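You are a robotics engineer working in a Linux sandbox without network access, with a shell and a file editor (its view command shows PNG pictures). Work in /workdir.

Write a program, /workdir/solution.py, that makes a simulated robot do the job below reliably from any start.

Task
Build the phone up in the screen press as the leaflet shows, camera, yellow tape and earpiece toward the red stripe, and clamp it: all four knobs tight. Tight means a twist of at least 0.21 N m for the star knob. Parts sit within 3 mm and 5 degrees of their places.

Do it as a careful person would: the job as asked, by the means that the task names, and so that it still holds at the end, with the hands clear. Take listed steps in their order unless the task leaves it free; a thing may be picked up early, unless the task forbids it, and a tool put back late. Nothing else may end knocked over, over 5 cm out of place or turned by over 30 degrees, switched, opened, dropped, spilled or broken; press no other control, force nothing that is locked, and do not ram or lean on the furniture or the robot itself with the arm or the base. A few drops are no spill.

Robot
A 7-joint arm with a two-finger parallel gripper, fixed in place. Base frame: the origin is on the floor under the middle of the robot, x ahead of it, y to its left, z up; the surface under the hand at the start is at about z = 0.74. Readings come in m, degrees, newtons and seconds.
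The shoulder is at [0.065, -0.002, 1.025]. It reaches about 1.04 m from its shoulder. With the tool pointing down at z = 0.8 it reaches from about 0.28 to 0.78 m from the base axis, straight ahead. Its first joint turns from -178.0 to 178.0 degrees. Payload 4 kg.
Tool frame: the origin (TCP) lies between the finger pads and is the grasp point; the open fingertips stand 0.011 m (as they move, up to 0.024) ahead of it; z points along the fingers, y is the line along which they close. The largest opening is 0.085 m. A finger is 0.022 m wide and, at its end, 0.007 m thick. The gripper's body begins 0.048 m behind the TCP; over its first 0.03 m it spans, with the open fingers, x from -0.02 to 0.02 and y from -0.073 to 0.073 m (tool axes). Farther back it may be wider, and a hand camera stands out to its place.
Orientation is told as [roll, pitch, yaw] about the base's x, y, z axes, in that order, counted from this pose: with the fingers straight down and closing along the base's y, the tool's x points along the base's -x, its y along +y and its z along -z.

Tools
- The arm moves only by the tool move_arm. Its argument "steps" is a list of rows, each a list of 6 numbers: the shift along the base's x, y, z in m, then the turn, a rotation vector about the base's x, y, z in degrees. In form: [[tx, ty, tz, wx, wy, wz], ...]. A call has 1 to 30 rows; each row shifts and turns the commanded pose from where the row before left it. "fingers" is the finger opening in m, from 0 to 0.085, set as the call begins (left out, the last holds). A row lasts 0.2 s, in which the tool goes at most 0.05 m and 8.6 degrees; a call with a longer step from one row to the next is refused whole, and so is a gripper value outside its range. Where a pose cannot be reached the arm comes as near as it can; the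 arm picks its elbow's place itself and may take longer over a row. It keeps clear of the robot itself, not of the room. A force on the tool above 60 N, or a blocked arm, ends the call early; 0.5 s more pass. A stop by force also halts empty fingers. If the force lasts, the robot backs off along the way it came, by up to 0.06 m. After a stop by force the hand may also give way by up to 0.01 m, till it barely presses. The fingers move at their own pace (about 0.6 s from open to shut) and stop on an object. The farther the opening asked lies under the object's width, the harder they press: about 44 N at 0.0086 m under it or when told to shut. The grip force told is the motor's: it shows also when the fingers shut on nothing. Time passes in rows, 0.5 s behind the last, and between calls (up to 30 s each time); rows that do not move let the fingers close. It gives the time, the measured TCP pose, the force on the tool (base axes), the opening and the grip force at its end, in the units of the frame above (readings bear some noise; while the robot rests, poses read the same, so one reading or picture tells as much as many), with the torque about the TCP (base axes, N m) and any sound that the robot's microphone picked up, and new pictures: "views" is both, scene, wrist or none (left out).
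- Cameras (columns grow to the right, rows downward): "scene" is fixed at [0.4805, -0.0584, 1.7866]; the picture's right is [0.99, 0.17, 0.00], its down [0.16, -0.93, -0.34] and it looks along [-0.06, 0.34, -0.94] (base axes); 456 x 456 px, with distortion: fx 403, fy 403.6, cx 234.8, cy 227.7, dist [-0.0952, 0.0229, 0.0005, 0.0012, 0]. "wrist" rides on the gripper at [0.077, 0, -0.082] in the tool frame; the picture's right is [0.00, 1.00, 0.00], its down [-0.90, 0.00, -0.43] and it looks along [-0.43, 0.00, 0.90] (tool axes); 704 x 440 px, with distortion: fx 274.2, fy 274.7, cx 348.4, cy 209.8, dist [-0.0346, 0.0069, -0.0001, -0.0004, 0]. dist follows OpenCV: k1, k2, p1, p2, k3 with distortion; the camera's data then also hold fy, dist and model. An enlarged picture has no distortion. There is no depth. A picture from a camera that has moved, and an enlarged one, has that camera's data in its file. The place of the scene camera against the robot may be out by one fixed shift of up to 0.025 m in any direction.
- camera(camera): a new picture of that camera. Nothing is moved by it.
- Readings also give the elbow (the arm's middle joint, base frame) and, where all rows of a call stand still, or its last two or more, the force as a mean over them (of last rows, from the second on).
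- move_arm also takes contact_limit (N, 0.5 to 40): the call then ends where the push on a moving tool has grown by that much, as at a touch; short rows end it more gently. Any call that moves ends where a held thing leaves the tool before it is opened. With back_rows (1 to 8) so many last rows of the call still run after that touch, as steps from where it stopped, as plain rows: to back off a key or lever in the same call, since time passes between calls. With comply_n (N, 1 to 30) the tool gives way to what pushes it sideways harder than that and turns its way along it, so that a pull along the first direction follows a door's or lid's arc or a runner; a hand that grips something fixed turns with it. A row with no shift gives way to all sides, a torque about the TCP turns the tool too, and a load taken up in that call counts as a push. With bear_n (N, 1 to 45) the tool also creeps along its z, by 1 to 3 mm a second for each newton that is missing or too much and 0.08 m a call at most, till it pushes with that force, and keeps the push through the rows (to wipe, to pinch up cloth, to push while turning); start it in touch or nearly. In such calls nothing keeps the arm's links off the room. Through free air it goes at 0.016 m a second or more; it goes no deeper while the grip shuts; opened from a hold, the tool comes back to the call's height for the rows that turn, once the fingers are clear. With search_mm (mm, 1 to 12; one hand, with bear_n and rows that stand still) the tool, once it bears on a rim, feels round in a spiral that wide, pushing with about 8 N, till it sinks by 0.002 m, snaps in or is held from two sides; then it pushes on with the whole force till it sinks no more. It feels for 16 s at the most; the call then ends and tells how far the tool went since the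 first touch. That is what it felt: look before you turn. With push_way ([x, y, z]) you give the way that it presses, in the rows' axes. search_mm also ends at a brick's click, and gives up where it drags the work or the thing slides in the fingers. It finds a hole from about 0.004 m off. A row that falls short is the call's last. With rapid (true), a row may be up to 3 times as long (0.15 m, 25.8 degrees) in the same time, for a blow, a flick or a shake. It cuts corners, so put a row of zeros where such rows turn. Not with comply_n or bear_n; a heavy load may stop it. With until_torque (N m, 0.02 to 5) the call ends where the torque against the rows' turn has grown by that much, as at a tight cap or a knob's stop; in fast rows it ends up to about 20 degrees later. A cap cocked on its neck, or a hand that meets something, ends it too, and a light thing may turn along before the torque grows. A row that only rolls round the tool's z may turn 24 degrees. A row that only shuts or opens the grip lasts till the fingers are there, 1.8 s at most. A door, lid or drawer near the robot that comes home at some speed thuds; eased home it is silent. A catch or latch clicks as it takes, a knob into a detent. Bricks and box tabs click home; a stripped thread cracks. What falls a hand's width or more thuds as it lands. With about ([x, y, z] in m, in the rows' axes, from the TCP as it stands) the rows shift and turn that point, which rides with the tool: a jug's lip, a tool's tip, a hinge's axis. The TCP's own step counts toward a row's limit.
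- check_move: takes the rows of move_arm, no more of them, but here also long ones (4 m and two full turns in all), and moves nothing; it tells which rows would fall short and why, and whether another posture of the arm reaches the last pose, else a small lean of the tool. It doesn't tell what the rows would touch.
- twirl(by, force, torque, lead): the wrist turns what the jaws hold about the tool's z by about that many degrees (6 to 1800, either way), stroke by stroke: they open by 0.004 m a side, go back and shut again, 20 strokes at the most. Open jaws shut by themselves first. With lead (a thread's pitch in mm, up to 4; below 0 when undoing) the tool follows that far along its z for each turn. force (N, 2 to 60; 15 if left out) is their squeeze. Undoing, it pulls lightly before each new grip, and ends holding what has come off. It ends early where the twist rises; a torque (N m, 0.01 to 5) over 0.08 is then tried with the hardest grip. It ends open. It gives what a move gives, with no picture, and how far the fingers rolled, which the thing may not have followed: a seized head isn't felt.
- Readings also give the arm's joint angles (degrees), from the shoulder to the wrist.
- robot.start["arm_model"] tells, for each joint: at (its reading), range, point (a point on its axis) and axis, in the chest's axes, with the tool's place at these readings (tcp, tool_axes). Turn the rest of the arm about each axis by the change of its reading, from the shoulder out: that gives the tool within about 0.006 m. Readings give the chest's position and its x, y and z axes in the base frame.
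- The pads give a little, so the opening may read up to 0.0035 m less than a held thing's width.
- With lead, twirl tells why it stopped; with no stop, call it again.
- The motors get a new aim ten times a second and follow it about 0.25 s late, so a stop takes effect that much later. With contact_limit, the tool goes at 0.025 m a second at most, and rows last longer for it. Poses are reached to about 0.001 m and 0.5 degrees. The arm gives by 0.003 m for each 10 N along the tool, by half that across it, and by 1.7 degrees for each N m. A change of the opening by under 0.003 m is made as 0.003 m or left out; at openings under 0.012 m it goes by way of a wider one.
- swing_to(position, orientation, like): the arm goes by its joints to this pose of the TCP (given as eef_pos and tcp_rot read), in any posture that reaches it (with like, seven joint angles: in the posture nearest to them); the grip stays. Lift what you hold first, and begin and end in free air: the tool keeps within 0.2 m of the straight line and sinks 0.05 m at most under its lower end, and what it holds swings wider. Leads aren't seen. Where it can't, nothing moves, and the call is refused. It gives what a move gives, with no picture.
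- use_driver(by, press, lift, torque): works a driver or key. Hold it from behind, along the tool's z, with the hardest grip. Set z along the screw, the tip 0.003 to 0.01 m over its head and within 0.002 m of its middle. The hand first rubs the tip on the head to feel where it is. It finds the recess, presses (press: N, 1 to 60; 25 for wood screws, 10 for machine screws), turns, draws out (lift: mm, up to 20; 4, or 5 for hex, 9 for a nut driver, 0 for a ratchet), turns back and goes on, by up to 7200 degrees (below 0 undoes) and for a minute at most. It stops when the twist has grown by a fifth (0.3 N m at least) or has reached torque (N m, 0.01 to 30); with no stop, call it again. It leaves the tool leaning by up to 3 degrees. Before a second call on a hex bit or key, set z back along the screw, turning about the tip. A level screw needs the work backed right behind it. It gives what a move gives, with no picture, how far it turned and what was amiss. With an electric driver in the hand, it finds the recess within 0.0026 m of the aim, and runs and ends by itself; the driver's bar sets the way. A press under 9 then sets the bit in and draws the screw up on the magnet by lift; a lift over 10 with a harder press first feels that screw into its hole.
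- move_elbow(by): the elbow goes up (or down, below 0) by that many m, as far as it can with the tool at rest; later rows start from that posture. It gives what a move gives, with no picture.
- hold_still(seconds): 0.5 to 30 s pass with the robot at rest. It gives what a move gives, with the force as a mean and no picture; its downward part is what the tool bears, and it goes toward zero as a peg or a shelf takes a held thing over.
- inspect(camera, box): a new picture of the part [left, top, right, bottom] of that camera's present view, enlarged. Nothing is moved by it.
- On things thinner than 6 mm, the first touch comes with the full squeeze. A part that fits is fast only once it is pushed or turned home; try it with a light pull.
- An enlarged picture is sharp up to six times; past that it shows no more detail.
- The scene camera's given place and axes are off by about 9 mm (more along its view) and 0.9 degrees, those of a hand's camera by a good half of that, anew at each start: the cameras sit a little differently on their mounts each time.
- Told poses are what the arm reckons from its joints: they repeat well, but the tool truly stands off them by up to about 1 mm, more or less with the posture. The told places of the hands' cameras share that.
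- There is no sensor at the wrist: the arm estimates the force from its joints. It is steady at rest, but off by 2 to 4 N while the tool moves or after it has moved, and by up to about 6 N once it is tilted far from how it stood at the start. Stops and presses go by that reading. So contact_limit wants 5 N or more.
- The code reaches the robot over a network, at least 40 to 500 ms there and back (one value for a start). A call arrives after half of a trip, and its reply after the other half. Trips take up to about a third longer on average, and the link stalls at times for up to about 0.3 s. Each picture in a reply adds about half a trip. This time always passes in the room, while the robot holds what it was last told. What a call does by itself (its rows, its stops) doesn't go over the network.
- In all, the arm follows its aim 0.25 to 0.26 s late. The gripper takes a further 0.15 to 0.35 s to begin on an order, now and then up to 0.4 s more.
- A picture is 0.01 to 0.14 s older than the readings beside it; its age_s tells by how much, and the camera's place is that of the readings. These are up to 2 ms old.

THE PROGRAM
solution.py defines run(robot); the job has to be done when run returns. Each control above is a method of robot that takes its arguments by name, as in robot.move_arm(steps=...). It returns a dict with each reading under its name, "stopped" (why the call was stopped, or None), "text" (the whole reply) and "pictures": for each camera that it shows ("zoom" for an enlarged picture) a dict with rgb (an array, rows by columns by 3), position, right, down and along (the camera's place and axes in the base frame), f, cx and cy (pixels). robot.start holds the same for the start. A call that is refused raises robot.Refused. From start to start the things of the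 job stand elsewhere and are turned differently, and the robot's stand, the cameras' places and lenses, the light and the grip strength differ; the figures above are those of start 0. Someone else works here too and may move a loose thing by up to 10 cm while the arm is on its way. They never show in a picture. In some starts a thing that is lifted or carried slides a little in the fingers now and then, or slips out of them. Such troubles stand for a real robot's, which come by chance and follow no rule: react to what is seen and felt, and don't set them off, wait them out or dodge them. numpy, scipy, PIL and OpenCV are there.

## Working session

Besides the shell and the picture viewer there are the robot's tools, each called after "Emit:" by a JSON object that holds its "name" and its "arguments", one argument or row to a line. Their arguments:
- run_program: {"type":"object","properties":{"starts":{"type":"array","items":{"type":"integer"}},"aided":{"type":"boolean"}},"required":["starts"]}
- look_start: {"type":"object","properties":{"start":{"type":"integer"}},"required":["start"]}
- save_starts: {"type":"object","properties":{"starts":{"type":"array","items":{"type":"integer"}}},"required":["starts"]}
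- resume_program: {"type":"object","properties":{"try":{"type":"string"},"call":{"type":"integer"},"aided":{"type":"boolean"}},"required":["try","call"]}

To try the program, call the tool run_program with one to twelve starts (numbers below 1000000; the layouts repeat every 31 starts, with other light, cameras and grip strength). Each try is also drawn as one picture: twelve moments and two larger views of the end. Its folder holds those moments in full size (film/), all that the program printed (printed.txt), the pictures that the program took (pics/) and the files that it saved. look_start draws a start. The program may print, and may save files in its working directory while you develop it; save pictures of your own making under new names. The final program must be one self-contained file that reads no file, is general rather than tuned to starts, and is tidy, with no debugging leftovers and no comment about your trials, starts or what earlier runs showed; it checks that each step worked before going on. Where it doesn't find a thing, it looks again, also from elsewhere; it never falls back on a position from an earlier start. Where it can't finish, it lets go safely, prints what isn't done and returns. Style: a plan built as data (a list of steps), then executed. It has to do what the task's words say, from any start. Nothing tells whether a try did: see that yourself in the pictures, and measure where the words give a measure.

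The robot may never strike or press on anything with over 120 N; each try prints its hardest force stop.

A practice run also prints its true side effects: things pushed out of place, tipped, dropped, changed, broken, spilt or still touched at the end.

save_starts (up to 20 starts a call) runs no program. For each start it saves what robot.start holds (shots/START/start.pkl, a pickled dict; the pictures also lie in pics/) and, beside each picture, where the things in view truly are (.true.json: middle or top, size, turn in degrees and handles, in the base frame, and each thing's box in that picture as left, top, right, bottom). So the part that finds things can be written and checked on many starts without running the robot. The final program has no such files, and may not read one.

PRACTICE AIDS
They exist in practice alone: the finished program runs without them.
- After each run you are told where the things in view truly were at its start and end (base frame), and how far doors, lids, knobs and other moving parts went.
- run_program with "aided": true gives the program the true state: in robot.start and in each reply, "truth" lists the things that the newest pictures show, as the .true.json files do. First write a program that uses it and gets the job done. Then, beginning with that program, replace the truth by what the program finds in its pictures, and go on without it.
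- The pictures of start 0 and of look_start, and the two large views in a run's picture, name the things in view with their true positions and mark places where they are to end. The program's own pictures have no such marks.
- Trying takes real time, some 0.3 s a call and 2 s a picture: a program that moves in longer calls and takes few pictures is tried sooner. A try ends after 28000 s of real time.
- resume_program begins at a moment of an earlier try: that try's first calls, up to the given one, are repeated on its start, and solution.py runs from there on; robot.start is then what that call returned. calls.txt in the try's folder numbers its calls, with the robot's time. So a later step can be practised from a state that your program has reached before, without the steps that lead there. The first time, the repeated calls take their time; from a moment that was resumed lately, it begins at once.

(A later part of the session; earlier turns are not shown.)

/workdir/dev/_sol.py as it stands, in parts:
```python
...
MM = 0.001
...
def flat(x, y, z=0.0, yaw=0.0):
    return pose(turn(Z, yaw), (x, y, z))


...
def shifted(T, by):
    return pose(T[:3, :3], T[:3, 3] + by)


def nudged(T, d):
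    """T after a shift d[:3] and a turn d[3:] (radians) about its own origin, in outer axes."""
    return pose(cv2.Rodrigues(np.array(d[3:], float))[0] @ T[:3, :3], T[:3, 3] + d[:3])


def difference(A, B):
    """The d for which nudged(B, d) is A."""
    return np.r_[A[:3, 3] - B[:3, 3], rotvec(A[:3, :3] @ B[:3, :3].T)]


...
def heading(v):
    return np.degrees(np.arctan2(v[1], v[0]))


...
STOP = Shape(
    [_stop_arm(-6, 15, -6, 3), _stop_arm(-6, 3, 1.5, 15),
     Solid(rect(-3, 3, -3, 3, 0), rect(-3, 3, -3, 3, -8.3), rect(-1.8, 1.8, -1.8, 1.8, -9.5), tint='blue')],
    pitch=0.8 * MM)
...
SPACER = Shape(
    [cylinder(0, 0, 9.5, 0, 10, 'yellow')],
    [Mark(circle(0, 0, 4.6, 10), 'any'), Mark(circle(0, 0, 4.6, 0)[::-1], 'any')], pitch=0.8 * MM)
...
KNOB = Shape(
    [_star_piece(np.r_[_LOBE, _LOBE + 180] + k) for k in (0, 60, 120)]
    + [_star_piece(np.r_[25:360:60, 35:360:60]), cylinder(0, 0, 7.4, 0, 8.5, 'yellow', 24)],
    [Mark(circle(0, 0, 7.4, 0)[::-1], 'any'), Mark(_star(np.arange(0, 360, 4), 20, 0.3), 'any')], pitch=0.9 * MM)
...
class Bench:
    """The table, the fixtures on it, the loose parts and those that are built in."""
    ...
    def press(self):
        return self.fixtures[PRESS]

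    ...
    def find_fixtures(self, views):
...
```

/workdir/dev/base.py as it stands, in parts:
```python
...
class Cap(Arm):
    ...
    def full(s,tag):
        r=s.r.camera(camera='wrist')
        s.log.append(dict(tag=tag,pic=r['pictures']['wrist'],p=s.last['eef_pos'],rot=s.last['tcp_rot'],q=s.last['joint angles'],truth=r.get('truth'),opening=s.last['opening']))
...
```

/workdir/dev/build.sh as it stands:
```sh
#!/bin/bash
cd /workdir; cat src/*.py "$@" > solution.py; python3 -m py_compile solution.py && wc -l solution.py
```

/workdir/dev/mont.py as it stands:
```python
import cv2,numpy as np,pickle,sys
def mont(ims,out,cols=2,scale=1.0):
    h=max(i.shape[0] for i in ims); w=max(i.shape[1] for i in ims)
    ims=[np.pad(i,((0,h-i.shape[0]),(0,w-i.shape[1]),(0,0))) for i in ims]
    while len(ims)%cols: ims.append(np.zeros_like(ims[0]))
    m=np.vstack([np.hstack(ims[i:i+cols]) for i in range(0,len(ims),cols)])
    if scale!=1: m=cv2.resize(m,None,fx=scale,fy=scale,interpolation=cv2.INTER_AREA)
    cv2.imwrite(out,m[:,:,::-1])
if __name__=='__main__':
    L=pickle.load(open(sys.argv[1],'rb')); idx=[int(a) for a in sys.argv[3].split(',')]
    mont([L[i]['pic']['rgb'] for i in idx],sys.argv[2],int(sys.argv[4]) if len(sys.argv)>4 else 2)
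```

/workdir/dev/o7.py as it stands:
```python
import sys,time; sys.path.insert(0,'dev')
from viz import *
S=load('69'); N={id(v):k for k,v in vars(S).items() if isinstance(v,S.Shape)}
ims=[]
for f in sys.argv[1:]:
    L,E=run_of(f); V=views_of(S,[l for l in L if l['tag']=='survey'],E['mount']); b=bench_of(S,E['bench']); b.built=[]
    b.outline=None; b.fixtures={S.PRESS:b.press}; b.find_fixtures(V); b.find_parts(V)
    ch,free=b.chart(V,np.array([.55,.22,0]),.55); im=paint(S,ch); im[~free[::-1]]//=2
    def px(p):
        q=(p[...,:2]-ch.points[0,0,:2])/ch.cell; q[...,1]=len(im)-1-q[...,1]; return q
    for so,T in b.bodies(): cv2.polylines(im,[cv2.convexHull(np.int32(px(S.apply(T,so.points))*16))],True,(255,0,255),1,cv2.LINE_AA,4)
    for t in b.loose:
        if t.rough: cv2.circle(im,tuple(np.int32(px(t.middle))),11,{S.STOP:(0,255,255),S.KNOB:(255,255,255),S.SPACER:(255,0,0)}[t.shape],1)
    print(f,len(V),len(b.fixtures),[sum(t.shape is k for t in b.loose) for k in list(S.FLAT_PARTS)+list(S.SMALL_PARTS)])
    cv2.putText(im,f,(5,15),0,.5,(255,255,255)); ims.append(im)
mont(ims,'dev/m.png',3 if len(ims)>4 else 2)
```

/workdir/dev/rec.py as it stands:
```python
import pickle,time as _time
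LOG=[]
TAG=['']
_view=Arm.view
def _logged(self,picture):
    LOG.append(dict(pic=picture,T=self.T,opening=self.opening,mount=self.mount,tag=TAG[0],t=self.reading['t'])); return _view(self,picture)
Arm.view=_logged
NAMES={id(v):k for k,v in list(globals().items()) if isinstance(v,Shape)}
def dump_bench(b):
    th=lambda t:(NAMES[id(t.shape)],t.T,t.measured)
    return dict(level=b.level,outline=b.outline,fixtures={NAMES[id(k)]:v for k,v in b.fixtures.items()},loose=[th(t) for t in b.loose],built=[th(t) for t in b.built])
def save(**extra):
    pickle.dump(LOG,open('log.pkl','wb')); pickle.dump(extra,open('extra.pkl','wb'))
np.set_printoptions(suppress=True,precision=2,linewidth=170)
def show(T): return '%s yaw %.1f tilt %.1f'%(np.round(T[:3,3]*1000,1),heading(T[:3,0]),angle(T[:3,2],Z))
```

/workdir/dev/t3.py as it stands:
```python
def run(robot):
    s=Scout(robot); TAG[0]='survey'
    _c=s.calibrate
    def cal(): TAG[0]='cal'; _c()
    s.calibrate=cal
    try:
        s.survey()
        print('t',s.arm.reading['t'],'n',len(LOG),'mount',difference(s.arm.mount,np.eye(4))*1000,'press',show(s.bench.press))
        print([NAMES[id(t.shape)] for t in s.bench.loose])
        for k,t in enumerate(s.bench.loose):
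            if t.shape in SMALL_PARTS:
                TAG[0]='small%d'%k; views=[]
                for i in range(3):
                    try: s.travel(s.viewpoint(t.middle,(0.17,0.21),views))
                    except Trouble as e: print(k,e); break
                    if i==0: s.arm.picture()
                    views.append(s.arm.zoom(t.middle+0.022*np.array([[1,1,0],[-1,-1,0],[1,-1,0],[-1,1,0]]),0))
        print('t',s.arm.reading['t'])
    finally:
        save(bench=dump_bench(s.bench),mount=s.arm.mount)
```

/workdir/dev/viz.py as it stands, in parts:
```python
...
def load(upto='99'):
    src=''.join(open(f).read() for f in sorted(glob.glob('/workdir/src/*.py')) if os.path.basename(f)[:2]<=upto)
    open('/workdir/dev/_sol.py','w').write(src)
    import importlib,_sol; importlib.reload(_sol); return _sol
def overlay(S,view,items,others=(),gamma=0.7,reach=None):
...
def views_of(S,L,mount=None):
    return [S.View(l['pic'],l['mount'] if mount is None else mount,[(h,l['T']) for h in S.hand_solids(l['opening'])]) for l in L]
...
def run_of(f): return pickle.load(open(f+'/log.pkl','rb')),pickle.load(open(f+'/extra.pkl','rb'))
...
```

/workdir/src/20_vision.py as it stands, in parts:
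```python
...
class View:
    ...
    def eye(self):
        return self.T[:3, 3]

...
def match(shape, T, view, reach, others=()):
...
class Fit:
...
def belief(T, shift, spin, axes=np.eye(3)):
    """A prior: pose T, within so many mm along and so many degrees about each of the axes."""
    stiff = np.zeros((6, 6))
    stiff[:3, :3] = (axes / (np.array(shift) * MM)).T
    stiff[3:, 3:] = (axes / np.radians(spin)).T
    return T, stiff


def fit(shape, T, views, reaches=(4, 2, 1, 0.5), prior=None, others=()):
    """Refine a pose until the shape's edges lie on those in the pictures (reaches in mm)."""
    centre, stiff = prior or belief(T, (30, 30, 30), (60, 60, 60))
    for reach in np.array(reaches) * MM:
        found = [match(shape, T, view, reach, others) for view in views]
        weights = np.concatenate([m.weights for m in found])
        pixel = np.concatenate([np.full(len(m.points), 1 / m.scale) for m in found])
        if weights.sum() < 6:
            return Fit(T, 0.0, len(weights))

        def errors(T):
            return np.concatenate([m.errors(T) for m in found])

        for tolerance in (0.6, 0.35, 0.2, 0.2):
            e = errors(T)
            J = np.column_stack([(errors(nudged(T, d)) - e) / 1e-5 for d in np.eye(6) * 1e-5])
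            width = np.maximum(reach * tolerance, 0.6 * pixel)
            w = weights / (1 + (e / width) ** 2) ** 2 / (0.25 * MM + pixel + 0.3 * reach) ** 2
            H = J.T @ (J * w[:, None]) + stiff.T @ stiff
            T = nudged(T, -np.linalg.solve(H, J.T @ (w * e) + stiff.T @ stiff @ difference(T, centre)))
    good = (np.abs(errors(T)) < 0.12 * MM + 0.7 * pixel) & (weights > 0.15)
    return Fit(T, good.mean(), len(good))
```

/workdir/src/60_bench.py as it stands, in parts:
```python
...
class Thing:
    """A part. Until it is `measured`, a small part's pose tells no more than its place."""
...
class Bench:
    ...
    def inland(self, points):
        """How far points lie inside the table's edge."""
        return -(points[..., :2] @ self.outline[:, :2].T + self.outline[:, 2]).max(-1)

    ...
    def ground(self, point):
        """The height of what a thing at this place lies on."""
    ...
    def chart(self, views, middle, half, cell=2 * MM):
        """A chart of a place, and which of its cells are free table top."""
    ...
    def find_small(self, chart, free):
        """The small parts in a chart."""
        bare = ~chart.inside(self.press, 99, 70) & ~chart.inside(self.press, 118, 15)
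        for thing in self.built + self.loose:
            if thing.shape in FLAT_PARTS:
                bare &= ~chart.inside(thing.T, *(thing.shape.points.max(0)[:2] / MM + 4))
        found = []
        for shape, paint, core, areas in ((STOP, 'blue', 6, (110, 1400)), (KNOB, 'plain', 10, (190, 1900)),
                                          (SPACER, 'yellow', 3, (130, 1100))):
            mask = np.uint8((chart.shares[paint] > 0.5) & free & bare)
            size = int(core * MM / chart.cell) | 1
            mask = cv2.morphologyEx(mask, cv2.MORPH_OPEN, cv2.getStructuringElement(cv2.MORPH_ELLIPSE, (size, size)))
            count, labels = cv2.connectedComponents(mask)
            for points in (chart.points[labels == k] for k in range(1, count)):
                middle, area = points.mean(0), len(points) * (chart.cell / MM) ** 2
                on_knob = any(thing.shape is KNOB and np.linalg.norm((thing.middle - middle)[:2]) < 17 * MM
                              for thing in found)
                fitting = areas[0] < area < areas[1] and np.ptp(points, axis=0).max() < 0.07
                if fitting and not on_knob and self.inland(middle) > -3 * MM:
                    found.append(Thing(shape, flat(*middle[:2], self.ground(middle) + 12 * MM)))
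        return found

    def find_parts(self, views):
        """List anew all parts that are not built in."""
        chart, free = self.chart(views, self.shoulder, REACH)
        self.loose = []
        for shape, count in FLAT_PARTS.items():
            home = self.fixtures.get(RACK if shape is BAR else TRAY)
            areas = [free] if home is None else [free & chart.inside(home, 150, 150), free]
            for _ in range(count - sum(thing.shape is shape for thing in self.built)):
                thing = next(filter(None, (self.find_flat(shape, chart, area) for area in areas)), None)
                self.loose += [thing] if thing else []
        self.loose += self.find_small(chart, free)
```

View /workdir/dev/m2.png

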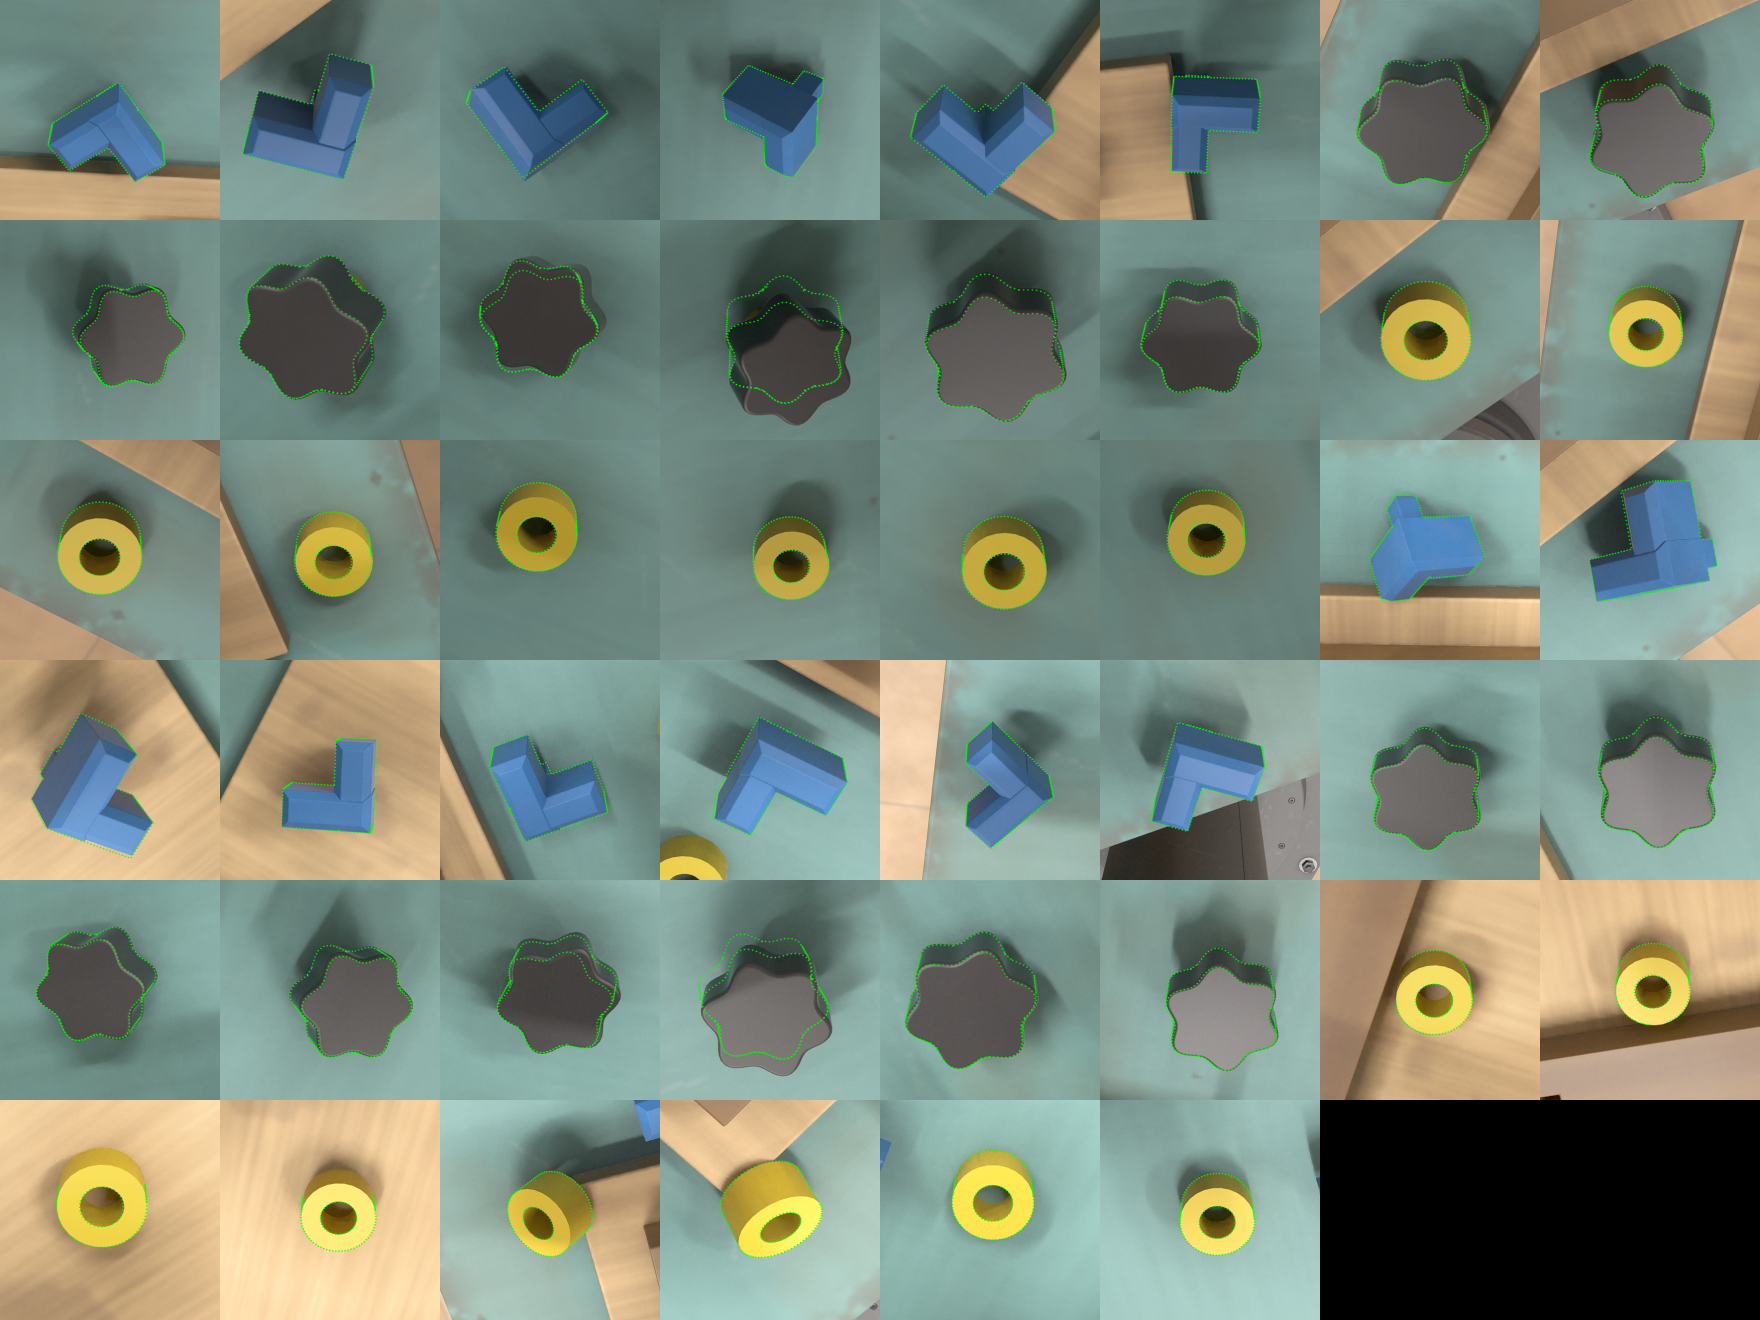

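```bash
cd /workdir && python3 - <<'EOF'
p='src/20_vision.py'; s=open(p).read()
i=s.index("def fit(shape")
s=s[:i]+'''def fit(shape, T, views, reaches=(4, 2, 1, 0.5), prior=None, others=(), slack=0.0):
    """Refine a pose until the shape's edges lie on those in the pictures.

    `reaches` tell how far (mm) edges are looked for, `slack` how far (mm) a camera may stand off.
    """
    centre, stiff = prior or belief(T, (30, 30, 30), (60, 60, 60))
    offsets = np.zeros((len(views), 3))
    known = np.diag(np.r_[np.zeros(6), np.full(offsets.size, (max(slack, 1e-3) * MM) ** -2.0)])
    known[:6, :6] = stiff.T @ stiff
    for reach in np.array(reaches) * MM:
        found = [match(shape, shifted(T, by), view, reach, others) for view, by in zip(views, offsets)]
        weights = np.concatenate([m.weights for m in found])
        source = np.concatenate([np.full(len(m.points), k) for k, m in enumerate(found)])
        pixel = np.array([1 / m.scale for m in found])[source]
        if weights.sum() < 6:
            return Fit(T, 0.0, len(weights))

        def errors(T):
            return np.concatenate([m.errors(shifted(T, by)) for m, by in zip(found, offsets)])

        for tolerance in (0.6, 0.35, 0.2, 0.2):
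            e = errors(T)
            J = np.column_stack([(errors(nudged(T, d)) - e) / 1e-5 for d in np.eye(6) * 1e-5])
            J = np.hstack([J] + [J[:, :3] * (source == k)[:, None] for k in range(len(views))])
            width = np.maximum(reach * tolerance, 0.6 * pixel)
            w = weights / (1 + (e / width) ** 2) ** 2 / (0.25 * MM + pixel + 0.3 * reach) ** 2
            now = np.r_[difference(T, centre), offsets.ravel()]
            d = -np.linalg.solve(J.T @ (J * w[:, None]) + known, J.T @ (w * e) + known @ now)
            T, offsets = nudged(T, d[:6]), offsets + d[6:].reshape(-1, 3)
    good = (np.abs(errors(T)) < 0.12 * MM + 0.7 * pixel) & (weights > 0.15)
    return Fit(T, good.mean(), len(good))


'''
open(p,'w').write(s)

p='src/60_bench.py'; s=open(p).read()
i=s.index("        found = []\n        for shape, paint, core"); j=s.index("    def find_parts(")
s=s[:i]+'''        found = []
        for shape, paint, core, areas in ((STOP, 'blue', 6, (110, 1400)), (KNOB, 'plain', 10, (190, 1900)),
                                          (SPACER, 'yellow', 3, (130, 1100))):
            size = int(core * MM / chart.cell) | 1
            mask = cv2.morphologyEx(np.uint8((chart.shares[paint] > 0.5) & free & bare), cv2.MORPH_OPEN,
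                                    cv2.getStructuringElement(cv2.MORPH_ELLIPSE, (size, size)))
            count, labels = cv2.connectedComponents(mask)
            blobs = []
            for blob in (labels == k for k in range(1, count)):
                middle, area = chart.points[blob].mean(0), blob.sum() * (chart.cell / MM) ** 2
                away = np.linalg.norm(chart.points - middle, axis=-1) / MM
                ring = (away > 21) & (away < 27) & bare
                apart_from_rest = (chart.shares['ground'] + chart.shares['blue'])[ring].mean() if ring.any() else 0
                quality = chart.shares[paint][blob].mean() * apart_from_rest * min(self.inland(middle) / 0.03 + 0.7, 1)
                on_knob = any(thing.shape is KNOB and np.linalg.norm((thing.middle - middle)[:2]) < 17 * MM
                              for thing in found)
                if areas[0] < area < areas[1] and away[blob].max() < 35 and quality > 0.35 and not on_knob:
                    blobs.append((-quality, len(blobs), flat(*middle[:2], self.ground(middle) + 12 * MM)))
            wanted = 4 - sum(thing.shape is shape for thing in self.built)
            found += [Thing(shape, T) for _, _, T in sorted(blobs)[:wanted]]
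            print('DEBUG', paint, [round(-b[0], 2) for b in sorted(blobs)])
        return found

'''+s[j:]
open(p,'w').write(s)
EOF
python3 dev/o7.py runs/012_*; dev/build.sh dev/rec.py dev/t3.py
```

```text
DEBUG blue [np.float32(0.94), np.float32(0.94), np.float32(0.93), np.float32(0.91)]
DEBUG plain [np.float32(0.97), np.float32(0.96), np.float32(0.95), np.float32(0.9), np.float32(0.43)]
DEBUG yellow [np.float32(0.96), np.float32(0.96), np.float32(0.81), np.float32(0.73)]
runs/012_start0 7 4 [1, 1, 1, 1, 1, 2, 4, 4, 4]
DEBUG blue [np.float32(0.92), np.float32(0.9), np.float32(0.89), np.float32(0.64)]
DEBUG plain [np.float32(0.96), np.float32(0.96), np.float32(0.95), np.float32(0.95), np.float32(0.4), np.float64(0.4)]
DEBUG yellow [np.float32(0.95), np.float32(0.94), np.float32(0.93), np.float32(0.87)]
runs/012_start13 9 4 [1, 1, 1, 1, 1, 2, 4, 4, 4]
1285 solution.py
```

Emit:
{"name": "run_program", "arguments": {
  "starts": [2,3,5,7,11,16]
}}

```text
start 2: the program crashed; ended at 47 s after 28 calls; force stops 0; side effects: none; picture: runs/013_start2/film.png
truly, at the start (base frame, m): gold phone housing middle [0.126, 0.516, 0.76], turned -41.0 degrees; blue logic board middle [0.035, 0.635, 0.758], turned -41.0 degrees; flat phone battery middle [0.107, 0.718, 0.758], turned -41.0 degrees; new phone screen middle [0.185, 0.584, 0.758], turned -41.0 degrees; orange pressure pad middle [0.244, 0.652, 0.76], turned -41.0 degrees; blue corner stop middle [0.511, 0.185, 0.759], turned -137.0 degrees; blue corner stop middle [0.554, 0.268, 0.759], turned 165.0 degrees; blue corner stop middle [0.61, 0.015, 0.751], turned 121.0 degrees; blue corner stop middle [0.497, 0.018, 0.751], turned 120.0 degrees; clamp bar middle [0.482, 0.331, 0.761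], turned -45.0 degrees; clamp bar middle [0.522, 0.291, 0.761], turned -45.0 degrees; yellow spacer middle [0.333, 0.282, 0.745], turned -69.0 degrees; yellow spacer middle [0.71, 0.291, 0.745], turned -123.0 degrees; yellow spacer middle [0.734, 0.101, 0.745], turned 125.0 degrees; yellow spacer middle [0.603, 0.215, 0.753], turned -135.0 degrees; star knob middle [0.192, 0.357, 0.75], turned -93.0 degrees
truly, at the end (base frame, m): gold phone housing middle [0.126, 0.516, 0.76], turned -41.0 degrees; blue logic board middle [0.035, 0.635, 0.758], turned -41.0 degrees; flat phone battery middle [0.107, 0.718, 0.758], turned -41.0 degrees; new phone screen middle [0.185, 0.584, 0.758], turned -41.0 degrees; orange pressure pad middle [0.244, 0.652, 0.76], turned -41.0 degrees; blue corner stop middle [0.511, 0.185, 0.759], turned -137.0 degrees; blue corner stop middle [0.554, 0.268, 0.759], turned 165.0 degrees; blue corner stop middle [0.61, 0.015, 0.751], turned 121.0 degrees; blue corner stop middle [0.497, 0.018, 0.751], turned 120.0 degrees; clamp bar middle [0.482, 0.331, 0.761], turned -45.0 degrees; clamp bar middle [0.522, 0.291, 0.761], turned -45.0 degrees; yellow spacer middle [0.333, 0.282, 0.745], turned -69.0 degrees; yellow spacer middle [0.71, 0.291, 0.745], turned -123.0 degrees; yellow spacer middle [0.734, 0.101, 0.745], turned 125.0 degrees; yellow spacer middle [0.603, 0.215, 0.753], turned -135.0 degrees; star knob middle [0.192, 0.357, 0.75], turned -93.0 degrees
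Traceback (most recent call last):
  File "solution.py", line 1272, in run
    s.survey()
    ~~~~~~~~^^
  File "solution.py", line 1243, in survey
    self.calibrate()
    ~~~~~~~~~~~~~~^^
  File "solution.py", line 1269, in cal
    def cal(): TAG[0]='cal'; _c()
                             ~~^^
  File "solution.py", line 1218, in calibrate
    raise Trouble('the press is not seen well enough')
<run_path>.Trouble: the press is not seen well enough

start 3: the program ran to its end; ended at 284 s after 119 calls; force stops 0; side effects: none; picture: runs/013_start3/film.png
truly, at the start (base frame, m): gold phone housing middle [0.21, 0.379, 0.76], turned -46.0 degrees; blue logic board middle [0.128, 0.505, 0.758], turned -46.0 degrees; flat phone battery middle [0.207, 0.582, 0.758], turned -46.0 degrees; new phone screen middle [0.274, 0.442, 0.758], turned -46.0 degrees; orange pressure pad middle [0.339, 0.504, 0.76], turned -46.0 degrees; blue corner stop middle [0.715, 0.24, 0.751], turned 62.0 degrees; blue corner stop middle [0.593, -0.049, 0.759], turned -21.0 degrees; blue corner stop middle [0.435, 0.149, 0.751], turned 91.0 degrees; blue corner stop middle [0.511, -0.015, 0.746], turned -14.0 degrees; clamp bar middle [0.624, 0.189, 0.761], turned -45.0 degrees; clamp bar middle [0.663, 0.15, 0.761], turned -45.0 degrees; yellow spacer middle [0.75, -0.118, 0.745], turned -87.0 degrees; yellow spacer middle [0.483, 0.137, 0.745], turned -112.0 degrees; yellow spacer middle [0.873, -0.051, 0.745], turned 27.0 degrees; yellow spacer middle [0.754, -0.047, 0.75], turned 14.0 degrees; star knob middle [0.346, 0.201, 0.75], turned -97.0 degrees
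truly, at the end (base frame, m): gold phone housing middle [0.21, 0.379, 0.76], turned -46.0 degrees; blue logic board middle [0.128, 0.505, 0.758], turned -46.0 degrees; flat phone battery middle [0.207, 0.582, 0.758], turned -46.0 degrees; new phone screen middle [0.274, 0.442, 0.758], turned -46.0 degrees; orange pressure pad middle [0.339, 0.504, 0.76], turned -46.0 degrees; blue corner stop middle [0.715, 0.24, 0.751], turned 62.0 degrees; blue corner stop middle [0.593, -0.049, 0.759], turned -21.0 degrees; blue corner stop middle [0.435, 0.149, 0.751], turned 91.0 degrees; blue corner stop middle [0.511, -0.015, 0.746], turned -14.0 degrees; clamp bar middle [0.624, 0.189, 0.761], turned -45.0 degrees; clamp bar middle [0.663, 0.15, 0.761], turned -45.0 degrees; yellow spacer middle [0.75, -0.118, 0.745], turned -87.0 degrees; yellow spacer middle [0.483, 0.137, 0.745], turned -112.0 degrees; yellow spacer middle [0.873, -0.051, 0.745], turned 27.0 degrees; yellow spacer middle [0.754, -0.047, 0.75], turned 14.0 degrees; star knob middle [0.346, 0.201, 0.75], turned -97.0 degrees
DEBUG blue [np.float32(0.94), np.float32(0.92), np.float32(0.83), np.float64(0.75)]
DEBUG plain [np.float32(0.97), np.float32(0.93), np.float32(0.93), np.float32(0.9), np.float32(0.56), np.float64(0.4), np.float32(0.4), np.float64(0.36)]
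DEBUG yellow [np.float32(0.96), np.float32(0.93), np.float32(0.93), np.float32(0.88)]
t 72.2 n 16 mount [  0.2   -1.17   3.6  -11.82  12.52  -4.21] press [474.1 289.9 757.9] yaw -44.1 tilt 0.0
['HOUSING', 'BOARD', 'BATTERY', 'SCREEN', 'PAD', 'BAR', 'BAR', 'STOP', 'STOP', 'STOP', 'STOP', 'KNOB', 'KNOB', 'KNOB', 'KNOB', 'SPACER', 'SPACER', 'SPACER', 'SPACER']
t 284.3

start 5: the program ran to its end; ended at 289 s after 112 calls; force stops 0; side effects: none; picture: runs/013_start5/film.png
truly, at the start (base frame, m): gold phone housing middle [0.19, 0.412, 0.76], turned -40.0 degrees; blue logic board middle [0.097, 0.529, 0.758], turned -40.0 degrees; flat phone battery middle [0.167, 0.613, 0.758], turned -40.0 degrees; new phone screen middle [0.248, 0.481, 0.758], turned -40.0 degrees; orange pressure pad middle [0.306, 0.55, 0.76], turned -40.0 degrees; blue corner stop middle [0.649, 0.001, 0.759], turned 133.0 degrees; blue corner stop middle [0.299, 0.267, 0.751], turned 19.0 degrees; blue corner stop middle [0.427, 0.098, 0.751], turned -120.0 degrees; blue corner stop middle [0.538, 0.337, 0.746], turned -143.0 degrees; clamp bar middle [0.553, 0.26, 0.761], turned -45.0 degrees; clamp bar middle [0.593, 0.221, 0.761], turned -45.0 degrees; yellow spacer middle [0.772, 0.16, 0.753], turned -142.0 degrees; yellow spacer middle [0.651, 0.139, 0.753], turned 4.0 degrees; yellow spacer middle [0.724, 0.017, 0.745], turned -17.0 degrees; yellow spacer middle [0.739, 0.32, 0.745], turned -4.0 degrees; star knob middle [0.677, 0.3, 0.754], turned 138.0 degrees
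truly, at the end (base frame, m): gold phone housing middle [0.19, 0.412, 0.76], turned -40.0 degrees; blue logic board middle [0.097, 0.529, 0.758], turned -40.0 degrees; flat phone battery middle [0.167, 0.613, 0.758], turned -40.0 degrees; new phone screen middle [0.248, 0.481, 0.758], turned -40.0 degrees; orange pressure pad middle [0.306, 0.55, 0.76], turned -40.0 degrees; blue corner stop middle [0.649, 0.001, 0.759], turned 133.0 degrees; blue corner stop middle [0.299, 0.267, 0.751], turned 19.0 degrees; blue corner stop middle [0.427, 0.098, 0.751], turned -120.0 degrees; blue corner stop middle [0.538, 0.337, 0.746], turned -143.0 degrees; clamp bar middle [0.553, 0.26, 0.761], turned -45.0 degrees; clamp bar middle [0.593, 0.221, 0.761], turned -45.0 degrees; yellow spacer middle [0.772, 0.16, 0.753], turned -142.0 degrees; yellow spacer middle [0.651, 0.139, 0.753], turned 4.0 degrees; yellow spacer middle [0.724, 0.017, 0.745], turned -17.0 degrees; yellow spacer middle [0.739, 0.32, 0.745], turned -4.0 degrees; star knob middle [0.677, 0.3, 0.754], turned 138.0 degrees
DEBUG blue [np.float32(0.96), np.float32(0.92), np.float32(0.91), np.float32(0.8)]
DEBUG plain [np.float32(0.95), np.float32(0.94), np.float32(0.9), np.float32(0.89)]
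DEBUG yellow [np.float32(0.95), np.float32(0.95), np.float32(0.95), np.float32(0.92)]
t 68.5 n 14 mount [-0.22  1.97  2.9   0.86  0.14  1.74] press [402.2 361.2 758. ] yaw -45.0 tilt 0.0
['HOUSING', 'BOARD', 'BATTERY', 'SCREEN', 'PAD', 'BAR', 'BAR', 'STOP', 'STOP', 'STOP', 'STOP', 'KNOB', 'KNOB', 'KNOB', 'KNOB', 'SPACER', 'SPACER', 'SPACER', 'SPACER']
t 288.4

start 7: the program ran to its end; ended at 275 s after 114 calls; force stops 0; side effects: none; picture: runs/013_start7/film.png
truly, at the start (base frame, m): gold phone housing middle [0.254, 0.357, 0.76], turned -46.0 degrees; blue logic board middle [0.173, 0.483, 0.758], turned -46.0 degrees; flat phone battery middle [0.252, 0.56, 0.758], turned -46.0 degrees; new phone screen middle [0.319, 0.419, 0.758], turned -46.0 degrees; orange pressure pad middle [0.383, 0.482, 0.76], turned -46.0 degrees; blue corner stop middle [0.515, -0.011, 0.751], turned -27.0 degrees; blue corner stop middle [0.405, 0.176, 0.751], turned 58.0 degrees; blue corner stop middle [0.843, 0.049, 0.759], turned 104.0 degrees; blue corner stop middle [0.489, 0.162, 0.746], turned 155.0 degrees; clamp bar middle [0.624, 0.189, 0.761], turned -45.0 degrees; clamp bar middle [0.663, 0.15, 0.761], turned -45.0 degrees; yellow spacer middle [0.467, 0.07, 0.75], turned 53.0 degrees; yellow spacer middle [0.755, 0.103, 0.753], turned -35.0 degrees; yellow spacer middle [0.753, -0.164, 0.745], turned -167.0 degrees; yellow spacer middle [0.769, -0.042, 0.749], turned -134.0 degrees; star knob middle [0.796, -0.106, 0.75], turned 129.0 degrees
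truly, at the end (base frame, m): gold phone housing middle [0.254, 0.357, 0.76], turned -46.0 degrees; blue logic board middle [0.173, 0.483, 0.758], turned -46.0 degrees; flat phone battery middle [0.252, 0.56, 0.758], turned -46.0 degrees; new phone screen middle [0.319, 0.419, 0.758], turned -46.0 degrees; orange pressure pad middle [0.383, 0.482, 0.76], turned -46.0 degrees; blue corner stop middle [0.515, -0.011, 0.751], turned -27.0 degrees; blue corner stop middle [0.405, 0.176, 0.751], turned 58.0 degrees; blue corner stop middle [0.843, 0.049, 0.759], turned 104.0 degrees; blue corner stop middle [0.489, 0.162, 0.746], turned 155.0 degrees; clamp bar middle [0.624, 0.189, 0.761], turned -45.0 degrees; clamp bar middle [0.663, 0.15, 0.761], turned -45.0 degrees; yellow spacer middle [0.467, 0.07, 0.75], turned 53.0 degrees; yellow spacer middle [0.755, 0.103, 0.753], turned -35.0 degrees; yellow spacer middle [0.753, -0.164, 0.745], turned -167.0 degrees; yellow spacer middle [0.769, -0.042, 0.749], turned -134.0 degrees; star knob middle [0.796, -0.106, 0.75], turned 129.0 degrees
DEBUG blue [np.float32(0.96), np.float32(0.93), np.float32(0.92), np.float32(0.85)]
DEBUG plain [np.float32(0.95), np.float32(0.95), np.float32(0.93), np.float32(0.92), np.float32(0.8), np.float32(0.5)]
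DEBUG yellow [np.float32(0.96), np.float32(0.94), np.float32(0.91), np.float32(0.9)]
t 66.0 n 14 mount [-1.62  1.86  3.2   6.2   8.25  6.13] press [473.8 290.2 757.7] yaw -44.5 tilt 0.0
['HOUSING', 'BOARD', 'BATTERY', 'SCREEN', 'PAD', 'BAR', 'BAR', 'STOP', 'STOP', 'STOP', 'STOP', 'KNOB', 'KNOB', 'KNOB', 'KNOB', 'SPACER', 'SPACER', 'SPACER', 'SPACER']
t 274.6

start 11: the program crashed; ended at 55 s after 28 calls; force stops 0; side effects: none; picture: runs/013_start11/film.png
truly, at the start (base frame, m): gold phone housing middle [0.245, 0.451, 0.76], turned -48.0 degrees; blue logic board middle [0.169, 0.58, 0.758], turned -48.0 degrees; flat phone battery middle [0.251, 0.654, 0.758], turned -48.0 degrees; new phone screen middle [0.312, 0.511, 0.758], turned -48.0 degrees; orange pressure pad middle [0.379, 0.571, 0.76], turned -48.0 degrees; blue corner stop middle [0.888, 0.038, 0.751], turned 170.0 degrees; blue corner stop middle [0.456, 0.24, 0.751], turned -13.0 degrees; blue corner stop middle [0.588, 0.14, 0.754], turned 171.0 degrees; blue corner stop middle [0.709, -0.09, 0.749], turned -67.0 degrees; clamp bar middle [0.659, 0.225, 0.761], turned -45.0 degrees; clamp bar middle [0.699, 0.185, 0.761], turned -45.0 degrees; yellow spacer middle [0.621, 0.378, 0.745], turned 3.0 degrees; yellow spacer middle [0.826, 0.126, 0.753], turned -29.0 degrees; yellow spacer middle [0.602, 0.239, 0.747], turned 170.0 degrees; yellow spacer middle [0.748, 0.16, 0.753], turned 146.0 degrees; star knob middle [0.656, 0.092, 0.758], turned 102.0 degrees
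truly, at the end (base frame, m): gold phone housing middle [0.245, 0.451, 0.76], turned -48.0 degrees; blue logic board middle [0.169, 0.58, 0.758], turned -48.0 degrees; flat phone battery middle [0.251, 0.654, 0.758], turned -48.0 degrees; new phone screen middle [0.312, 0.511, 0.758], turned -48.0 degrees; orange pressure pad middle [0.379, 0.571, 0.76], turned -48.0 degrees; blue corner stop middle [0.888, 0.038, 0.751], turned 170.0 degrees; blue corner stop middle [0.456, 0.24, 0.751], turned -13.0 degrees; blue corner stop middle [0.588, 0.14, 0.754], turned 171.0 degrees; blue corner stop middle [0.709, -0.09, 0.749], turned -67.0 degrees; clamp bar middle [0.659, 0.225, 0.761], turned -45.0 degrees; clamp bar middle [0.699, 0.185, 0.761], turned -45.0 degrees; yellow spacer middle [0.621, 0.378, 0.745], turned 3.0 degrees; yellow spacer middle [0.826, 0.126, 0.753], turned -29.0 degrees; yellow spacer middle [0.602, 0.239, 0.747], turned 170.0 degrees; yellow spacer middle [0.748, 0.16, 0.753], turned 146.0 degrees; star knob middle [0.656, 0.092, 0.758], turned 102.0 degrees
Traceback (most recent call last):
  File "solution.py", line 1272, in run
    s.survey()
    ~~~~~~~~^^
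  File "solution.py", line 1243, in survey
    self.calibrate()
    ~~~~~~~~~~~~~~^^
  File "solution.py", line 1269, in cal
    def cal(): TAG[0]='cal'; _c()
                             ~~^^
  File "solution.py", line 1218, in calibrate
    raise Trouble('the press is not seen well enough')
<run_path>.Trouble: the press is not seen well enough

start 16: the program ran to its end; ended at 274 s after 113 calls; force stops 0; side effects: none; picture: runs/013_start16/film.png
truly, at the start (base frame, m): gold phone housing middle [0.221, 0.391, 0.76], turned -39.0 degrees; blue logic board middle [0.125, 0.506, 0.758], turned -39.0 degrees; flat phone battery middle [0.194, 0.592, 0.758], turned -39.0 degrees; new phone screen middle [0.277, 0.461, 0.758], turned -39.0 degrees; orange pressure pad middle [0.334, 0.531, 0.76], turned -39.0 degrees; blue corner stop middle [0.714, -0.054, 0.751], turned 22.0 degrees; blue corner stop middle [0.616, 0.331, 0.751], turned 161.0 degrees; blue corner stop middle [0.696, 0.279, 0.746], turned -172.0 degrees; blue corner stop middle [0.497, 0.192, 0.748], turned -167.0 degrees; clamp bar middle [0.588, 0.225, 0.761], turned -45.0 degrees; clamp bar middle [0.628, 0.185, 0.761], turned -45.0 degrees; yellow spacer middle [0.773, 0.263, 0.745], turned -97.0 degrees; yellow spacer middle [0.626, 0.039, 0.753], turned -11.0 degrees; yellow spacer middle [0.445, 0.2, 0.745], turned 101.0 degrees; yellow spacer middle [0.783, 0.097, 0.753], turned 110.0 degrees; star knob middle [0.316, 0.237, 0.75], turned -82.0 degrees
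truly, at the end (base frame, m): gold phone housing middle [0.221, 0.391, 0.76], turned -39.0 degrees; blue logic board middle [0.125, 0.506, 0.758], turned -39.0 degrees; flat phone battery middle [0.194, 0.592, 0.758], turned -39.0 degrees; new phone screen middle [0.277, 0.461, 0.758], turned -39.0 degrees; orange pressure pad middle [0.334, 0.531, 0.76], turned -39.0 degrees; blue corner stop middle [0.714, -0.054, 0.751], turned 22.0 degrees; blue corner stop middle [0.616, 0.331, 0.751], turned 161.0 degrees; blue corner stop middle [0.497, 0.192, 0.748], turned -167.0 degrees; clamp bar middle [0.588, 0.225, 0.761], turned -45.0 degrees; clamp bar middle [0.628, 0.185, 0.761], turned -45.0 degrees; yellow spacer middle [0.773, 0.263, 0.745], turned -97.0 degrees; yellow spacer middle [0.626, 0.039, 0.753], turned -11.0 degrees; yellow spacer middle [0.445, 0.2, 0.745], turned 101.0 degrees; yellow spacer middle [0.783, 0.097, 0.753], turned 110.0 degrees; star knob middle [0.316, 0.237, 0.75], turned -82.0 degrees; star knob middle [0.661, -0.09, 0.754], turned 38.0 degrees
DEBUG blue [np.float32(0.94), np.float32(0.93), np.float32(0.92), np.float32(0.9)]
DEBUG plain [np.float32(0.97), np.float32(0.9), np.float32(0.89), np.float32(0.84)]
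DEBUG yellow [np.float32(0.97), np.float32(0.95), np.float32(0.93), np.float32(0.89)]
t 67.3 n 14 mount [-3.96  5.96  0.48  4.88  4.36 -3.19] press [438.  324.3 757.9] yaw -44.5 tilt 0.0
['HOUSING', 'BOARD', 'BATTERY', 'SCREEN', 'PAD', 'BAR', 'BAR', 'STOP', 'STOP', 'STOP', 'STOP', 'KNOB', 'KNOB', 'KNOB', 'KNOB', 'SPACER', 'SPACER', 'SPACER', 'SPACER']
t 273.3
```

```bash
cd /workdir && cat > dev/c1.py <<'EOF'
import sys,time; sys.path.insert(0,'dev')
from viz import *
S=load('69')
np.set_printoptions(suppress=True,precision=2,linewidth=170)
ims=[]
for f in sys.argv[1:]:
    L,E=run_of(f); V=views_of(S,[l for l in L if l['tag']=='survey'],np.eye(4))
    b=S.Bench(np.array([.06,0,1.025])); b.find_fixtures(V); print(f,b.press[:3,3],S.heading(b.press[:,0]))
    for v in views_of(S,[l for l in L if l['tag']=='cal'],np.eye(4)):
        r=S.fit(S.PRESS,b.press,[v],(14,8,4,2,1,.5),S.belief(b.press,(9,9,5),(1,1,4)))
        print('  %.2f'%r.score,r.count,S.difference(r.T,b.press)*[1e3,1e3,1e3,57.3,57.3,57.3])
        ims.append(cv2.resize(overlay(S,v,[(S.PRESS,r.T)],reach=1),None,fx=.64,fy=.64,interpolation=cv2.INTER_AREA))
mont(ims,'dev/m2.png',4)
EOF
python3 dev/c1.py runs/013_start{2,11,3}
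```

```text
runs/013_start2 [0.33 0.42 0.76] -45.0
  0.88 577 [-4.33  6.93 -4.9  -0.29  0.35 -0.45]
  0.43 572 [ 1.93  4.54 -4.28 -0.58 -0.57 -0.42]
  0.43 572 [ 1.92  4.5  -4.33 -0.56 -0.56 -0.44]
  0.43 572 [ 1.92  4.53 -4.36 -0.54 -0.57 -0.44]
  0.42 571 [-2.79  4.15 -1.19 -0.65 -0.53 -0.45]
  0.42 571 [-2.87  4.22 -1.58 -0.59 -0.45 -0.45]
  0.41 571 [-2.81  4.19 -1.39 -0.63 -0.5  -0.45]
runs/013_start11 [0.52 0.32 0.76] -45.5
  0.92 577 [-5.05 -3.06  3.42 -0.36 -0.58  0.77]
  0.28 574 [-1.3  -9.73  3.18  0.35  0.2   0.75]
  0.28 574 [-1.43 -9.5   3.13  0.34  0.2   0.73]
  0.31 573 [  0.   -10.88   3.2    0.32   0.3    0.74]
  0.51 574 [-13.04  -0.88   3.77   0.56   1.66   0.73]
  0.82 565 [-3.59  4.69  5.09  0.42 -0.39  0.75]
  0.42 559 [-8.14  3.63  3.33 -0.1   0.56  0.82]
runs/013_start3 [0.47 0.29 0.76] -45.0
  0.99 578 [ 7.33  1.71  2.05  0.96 -0.32  0.32]
  0.90 573 [ 2.99 -6.11  2.86 -0.31  0.7   0.36]
  0.98 570 [ 2.24 -1.31  2.08  0.51  0.69  0.34]
  0.98 571 [11.11 -4.25  2.68 -0.32 -0.77  0.34]
  0.54 578 [ 8.34 -3.85 -1.11  0.51 -1.14  0.27]
  0.99 562 [10.62 -4.69  3.48 -0.4  -0.83  0.11]
  0.98 571 [11.29 -0.65  1.38  0.27 -0.84  0.36]
```

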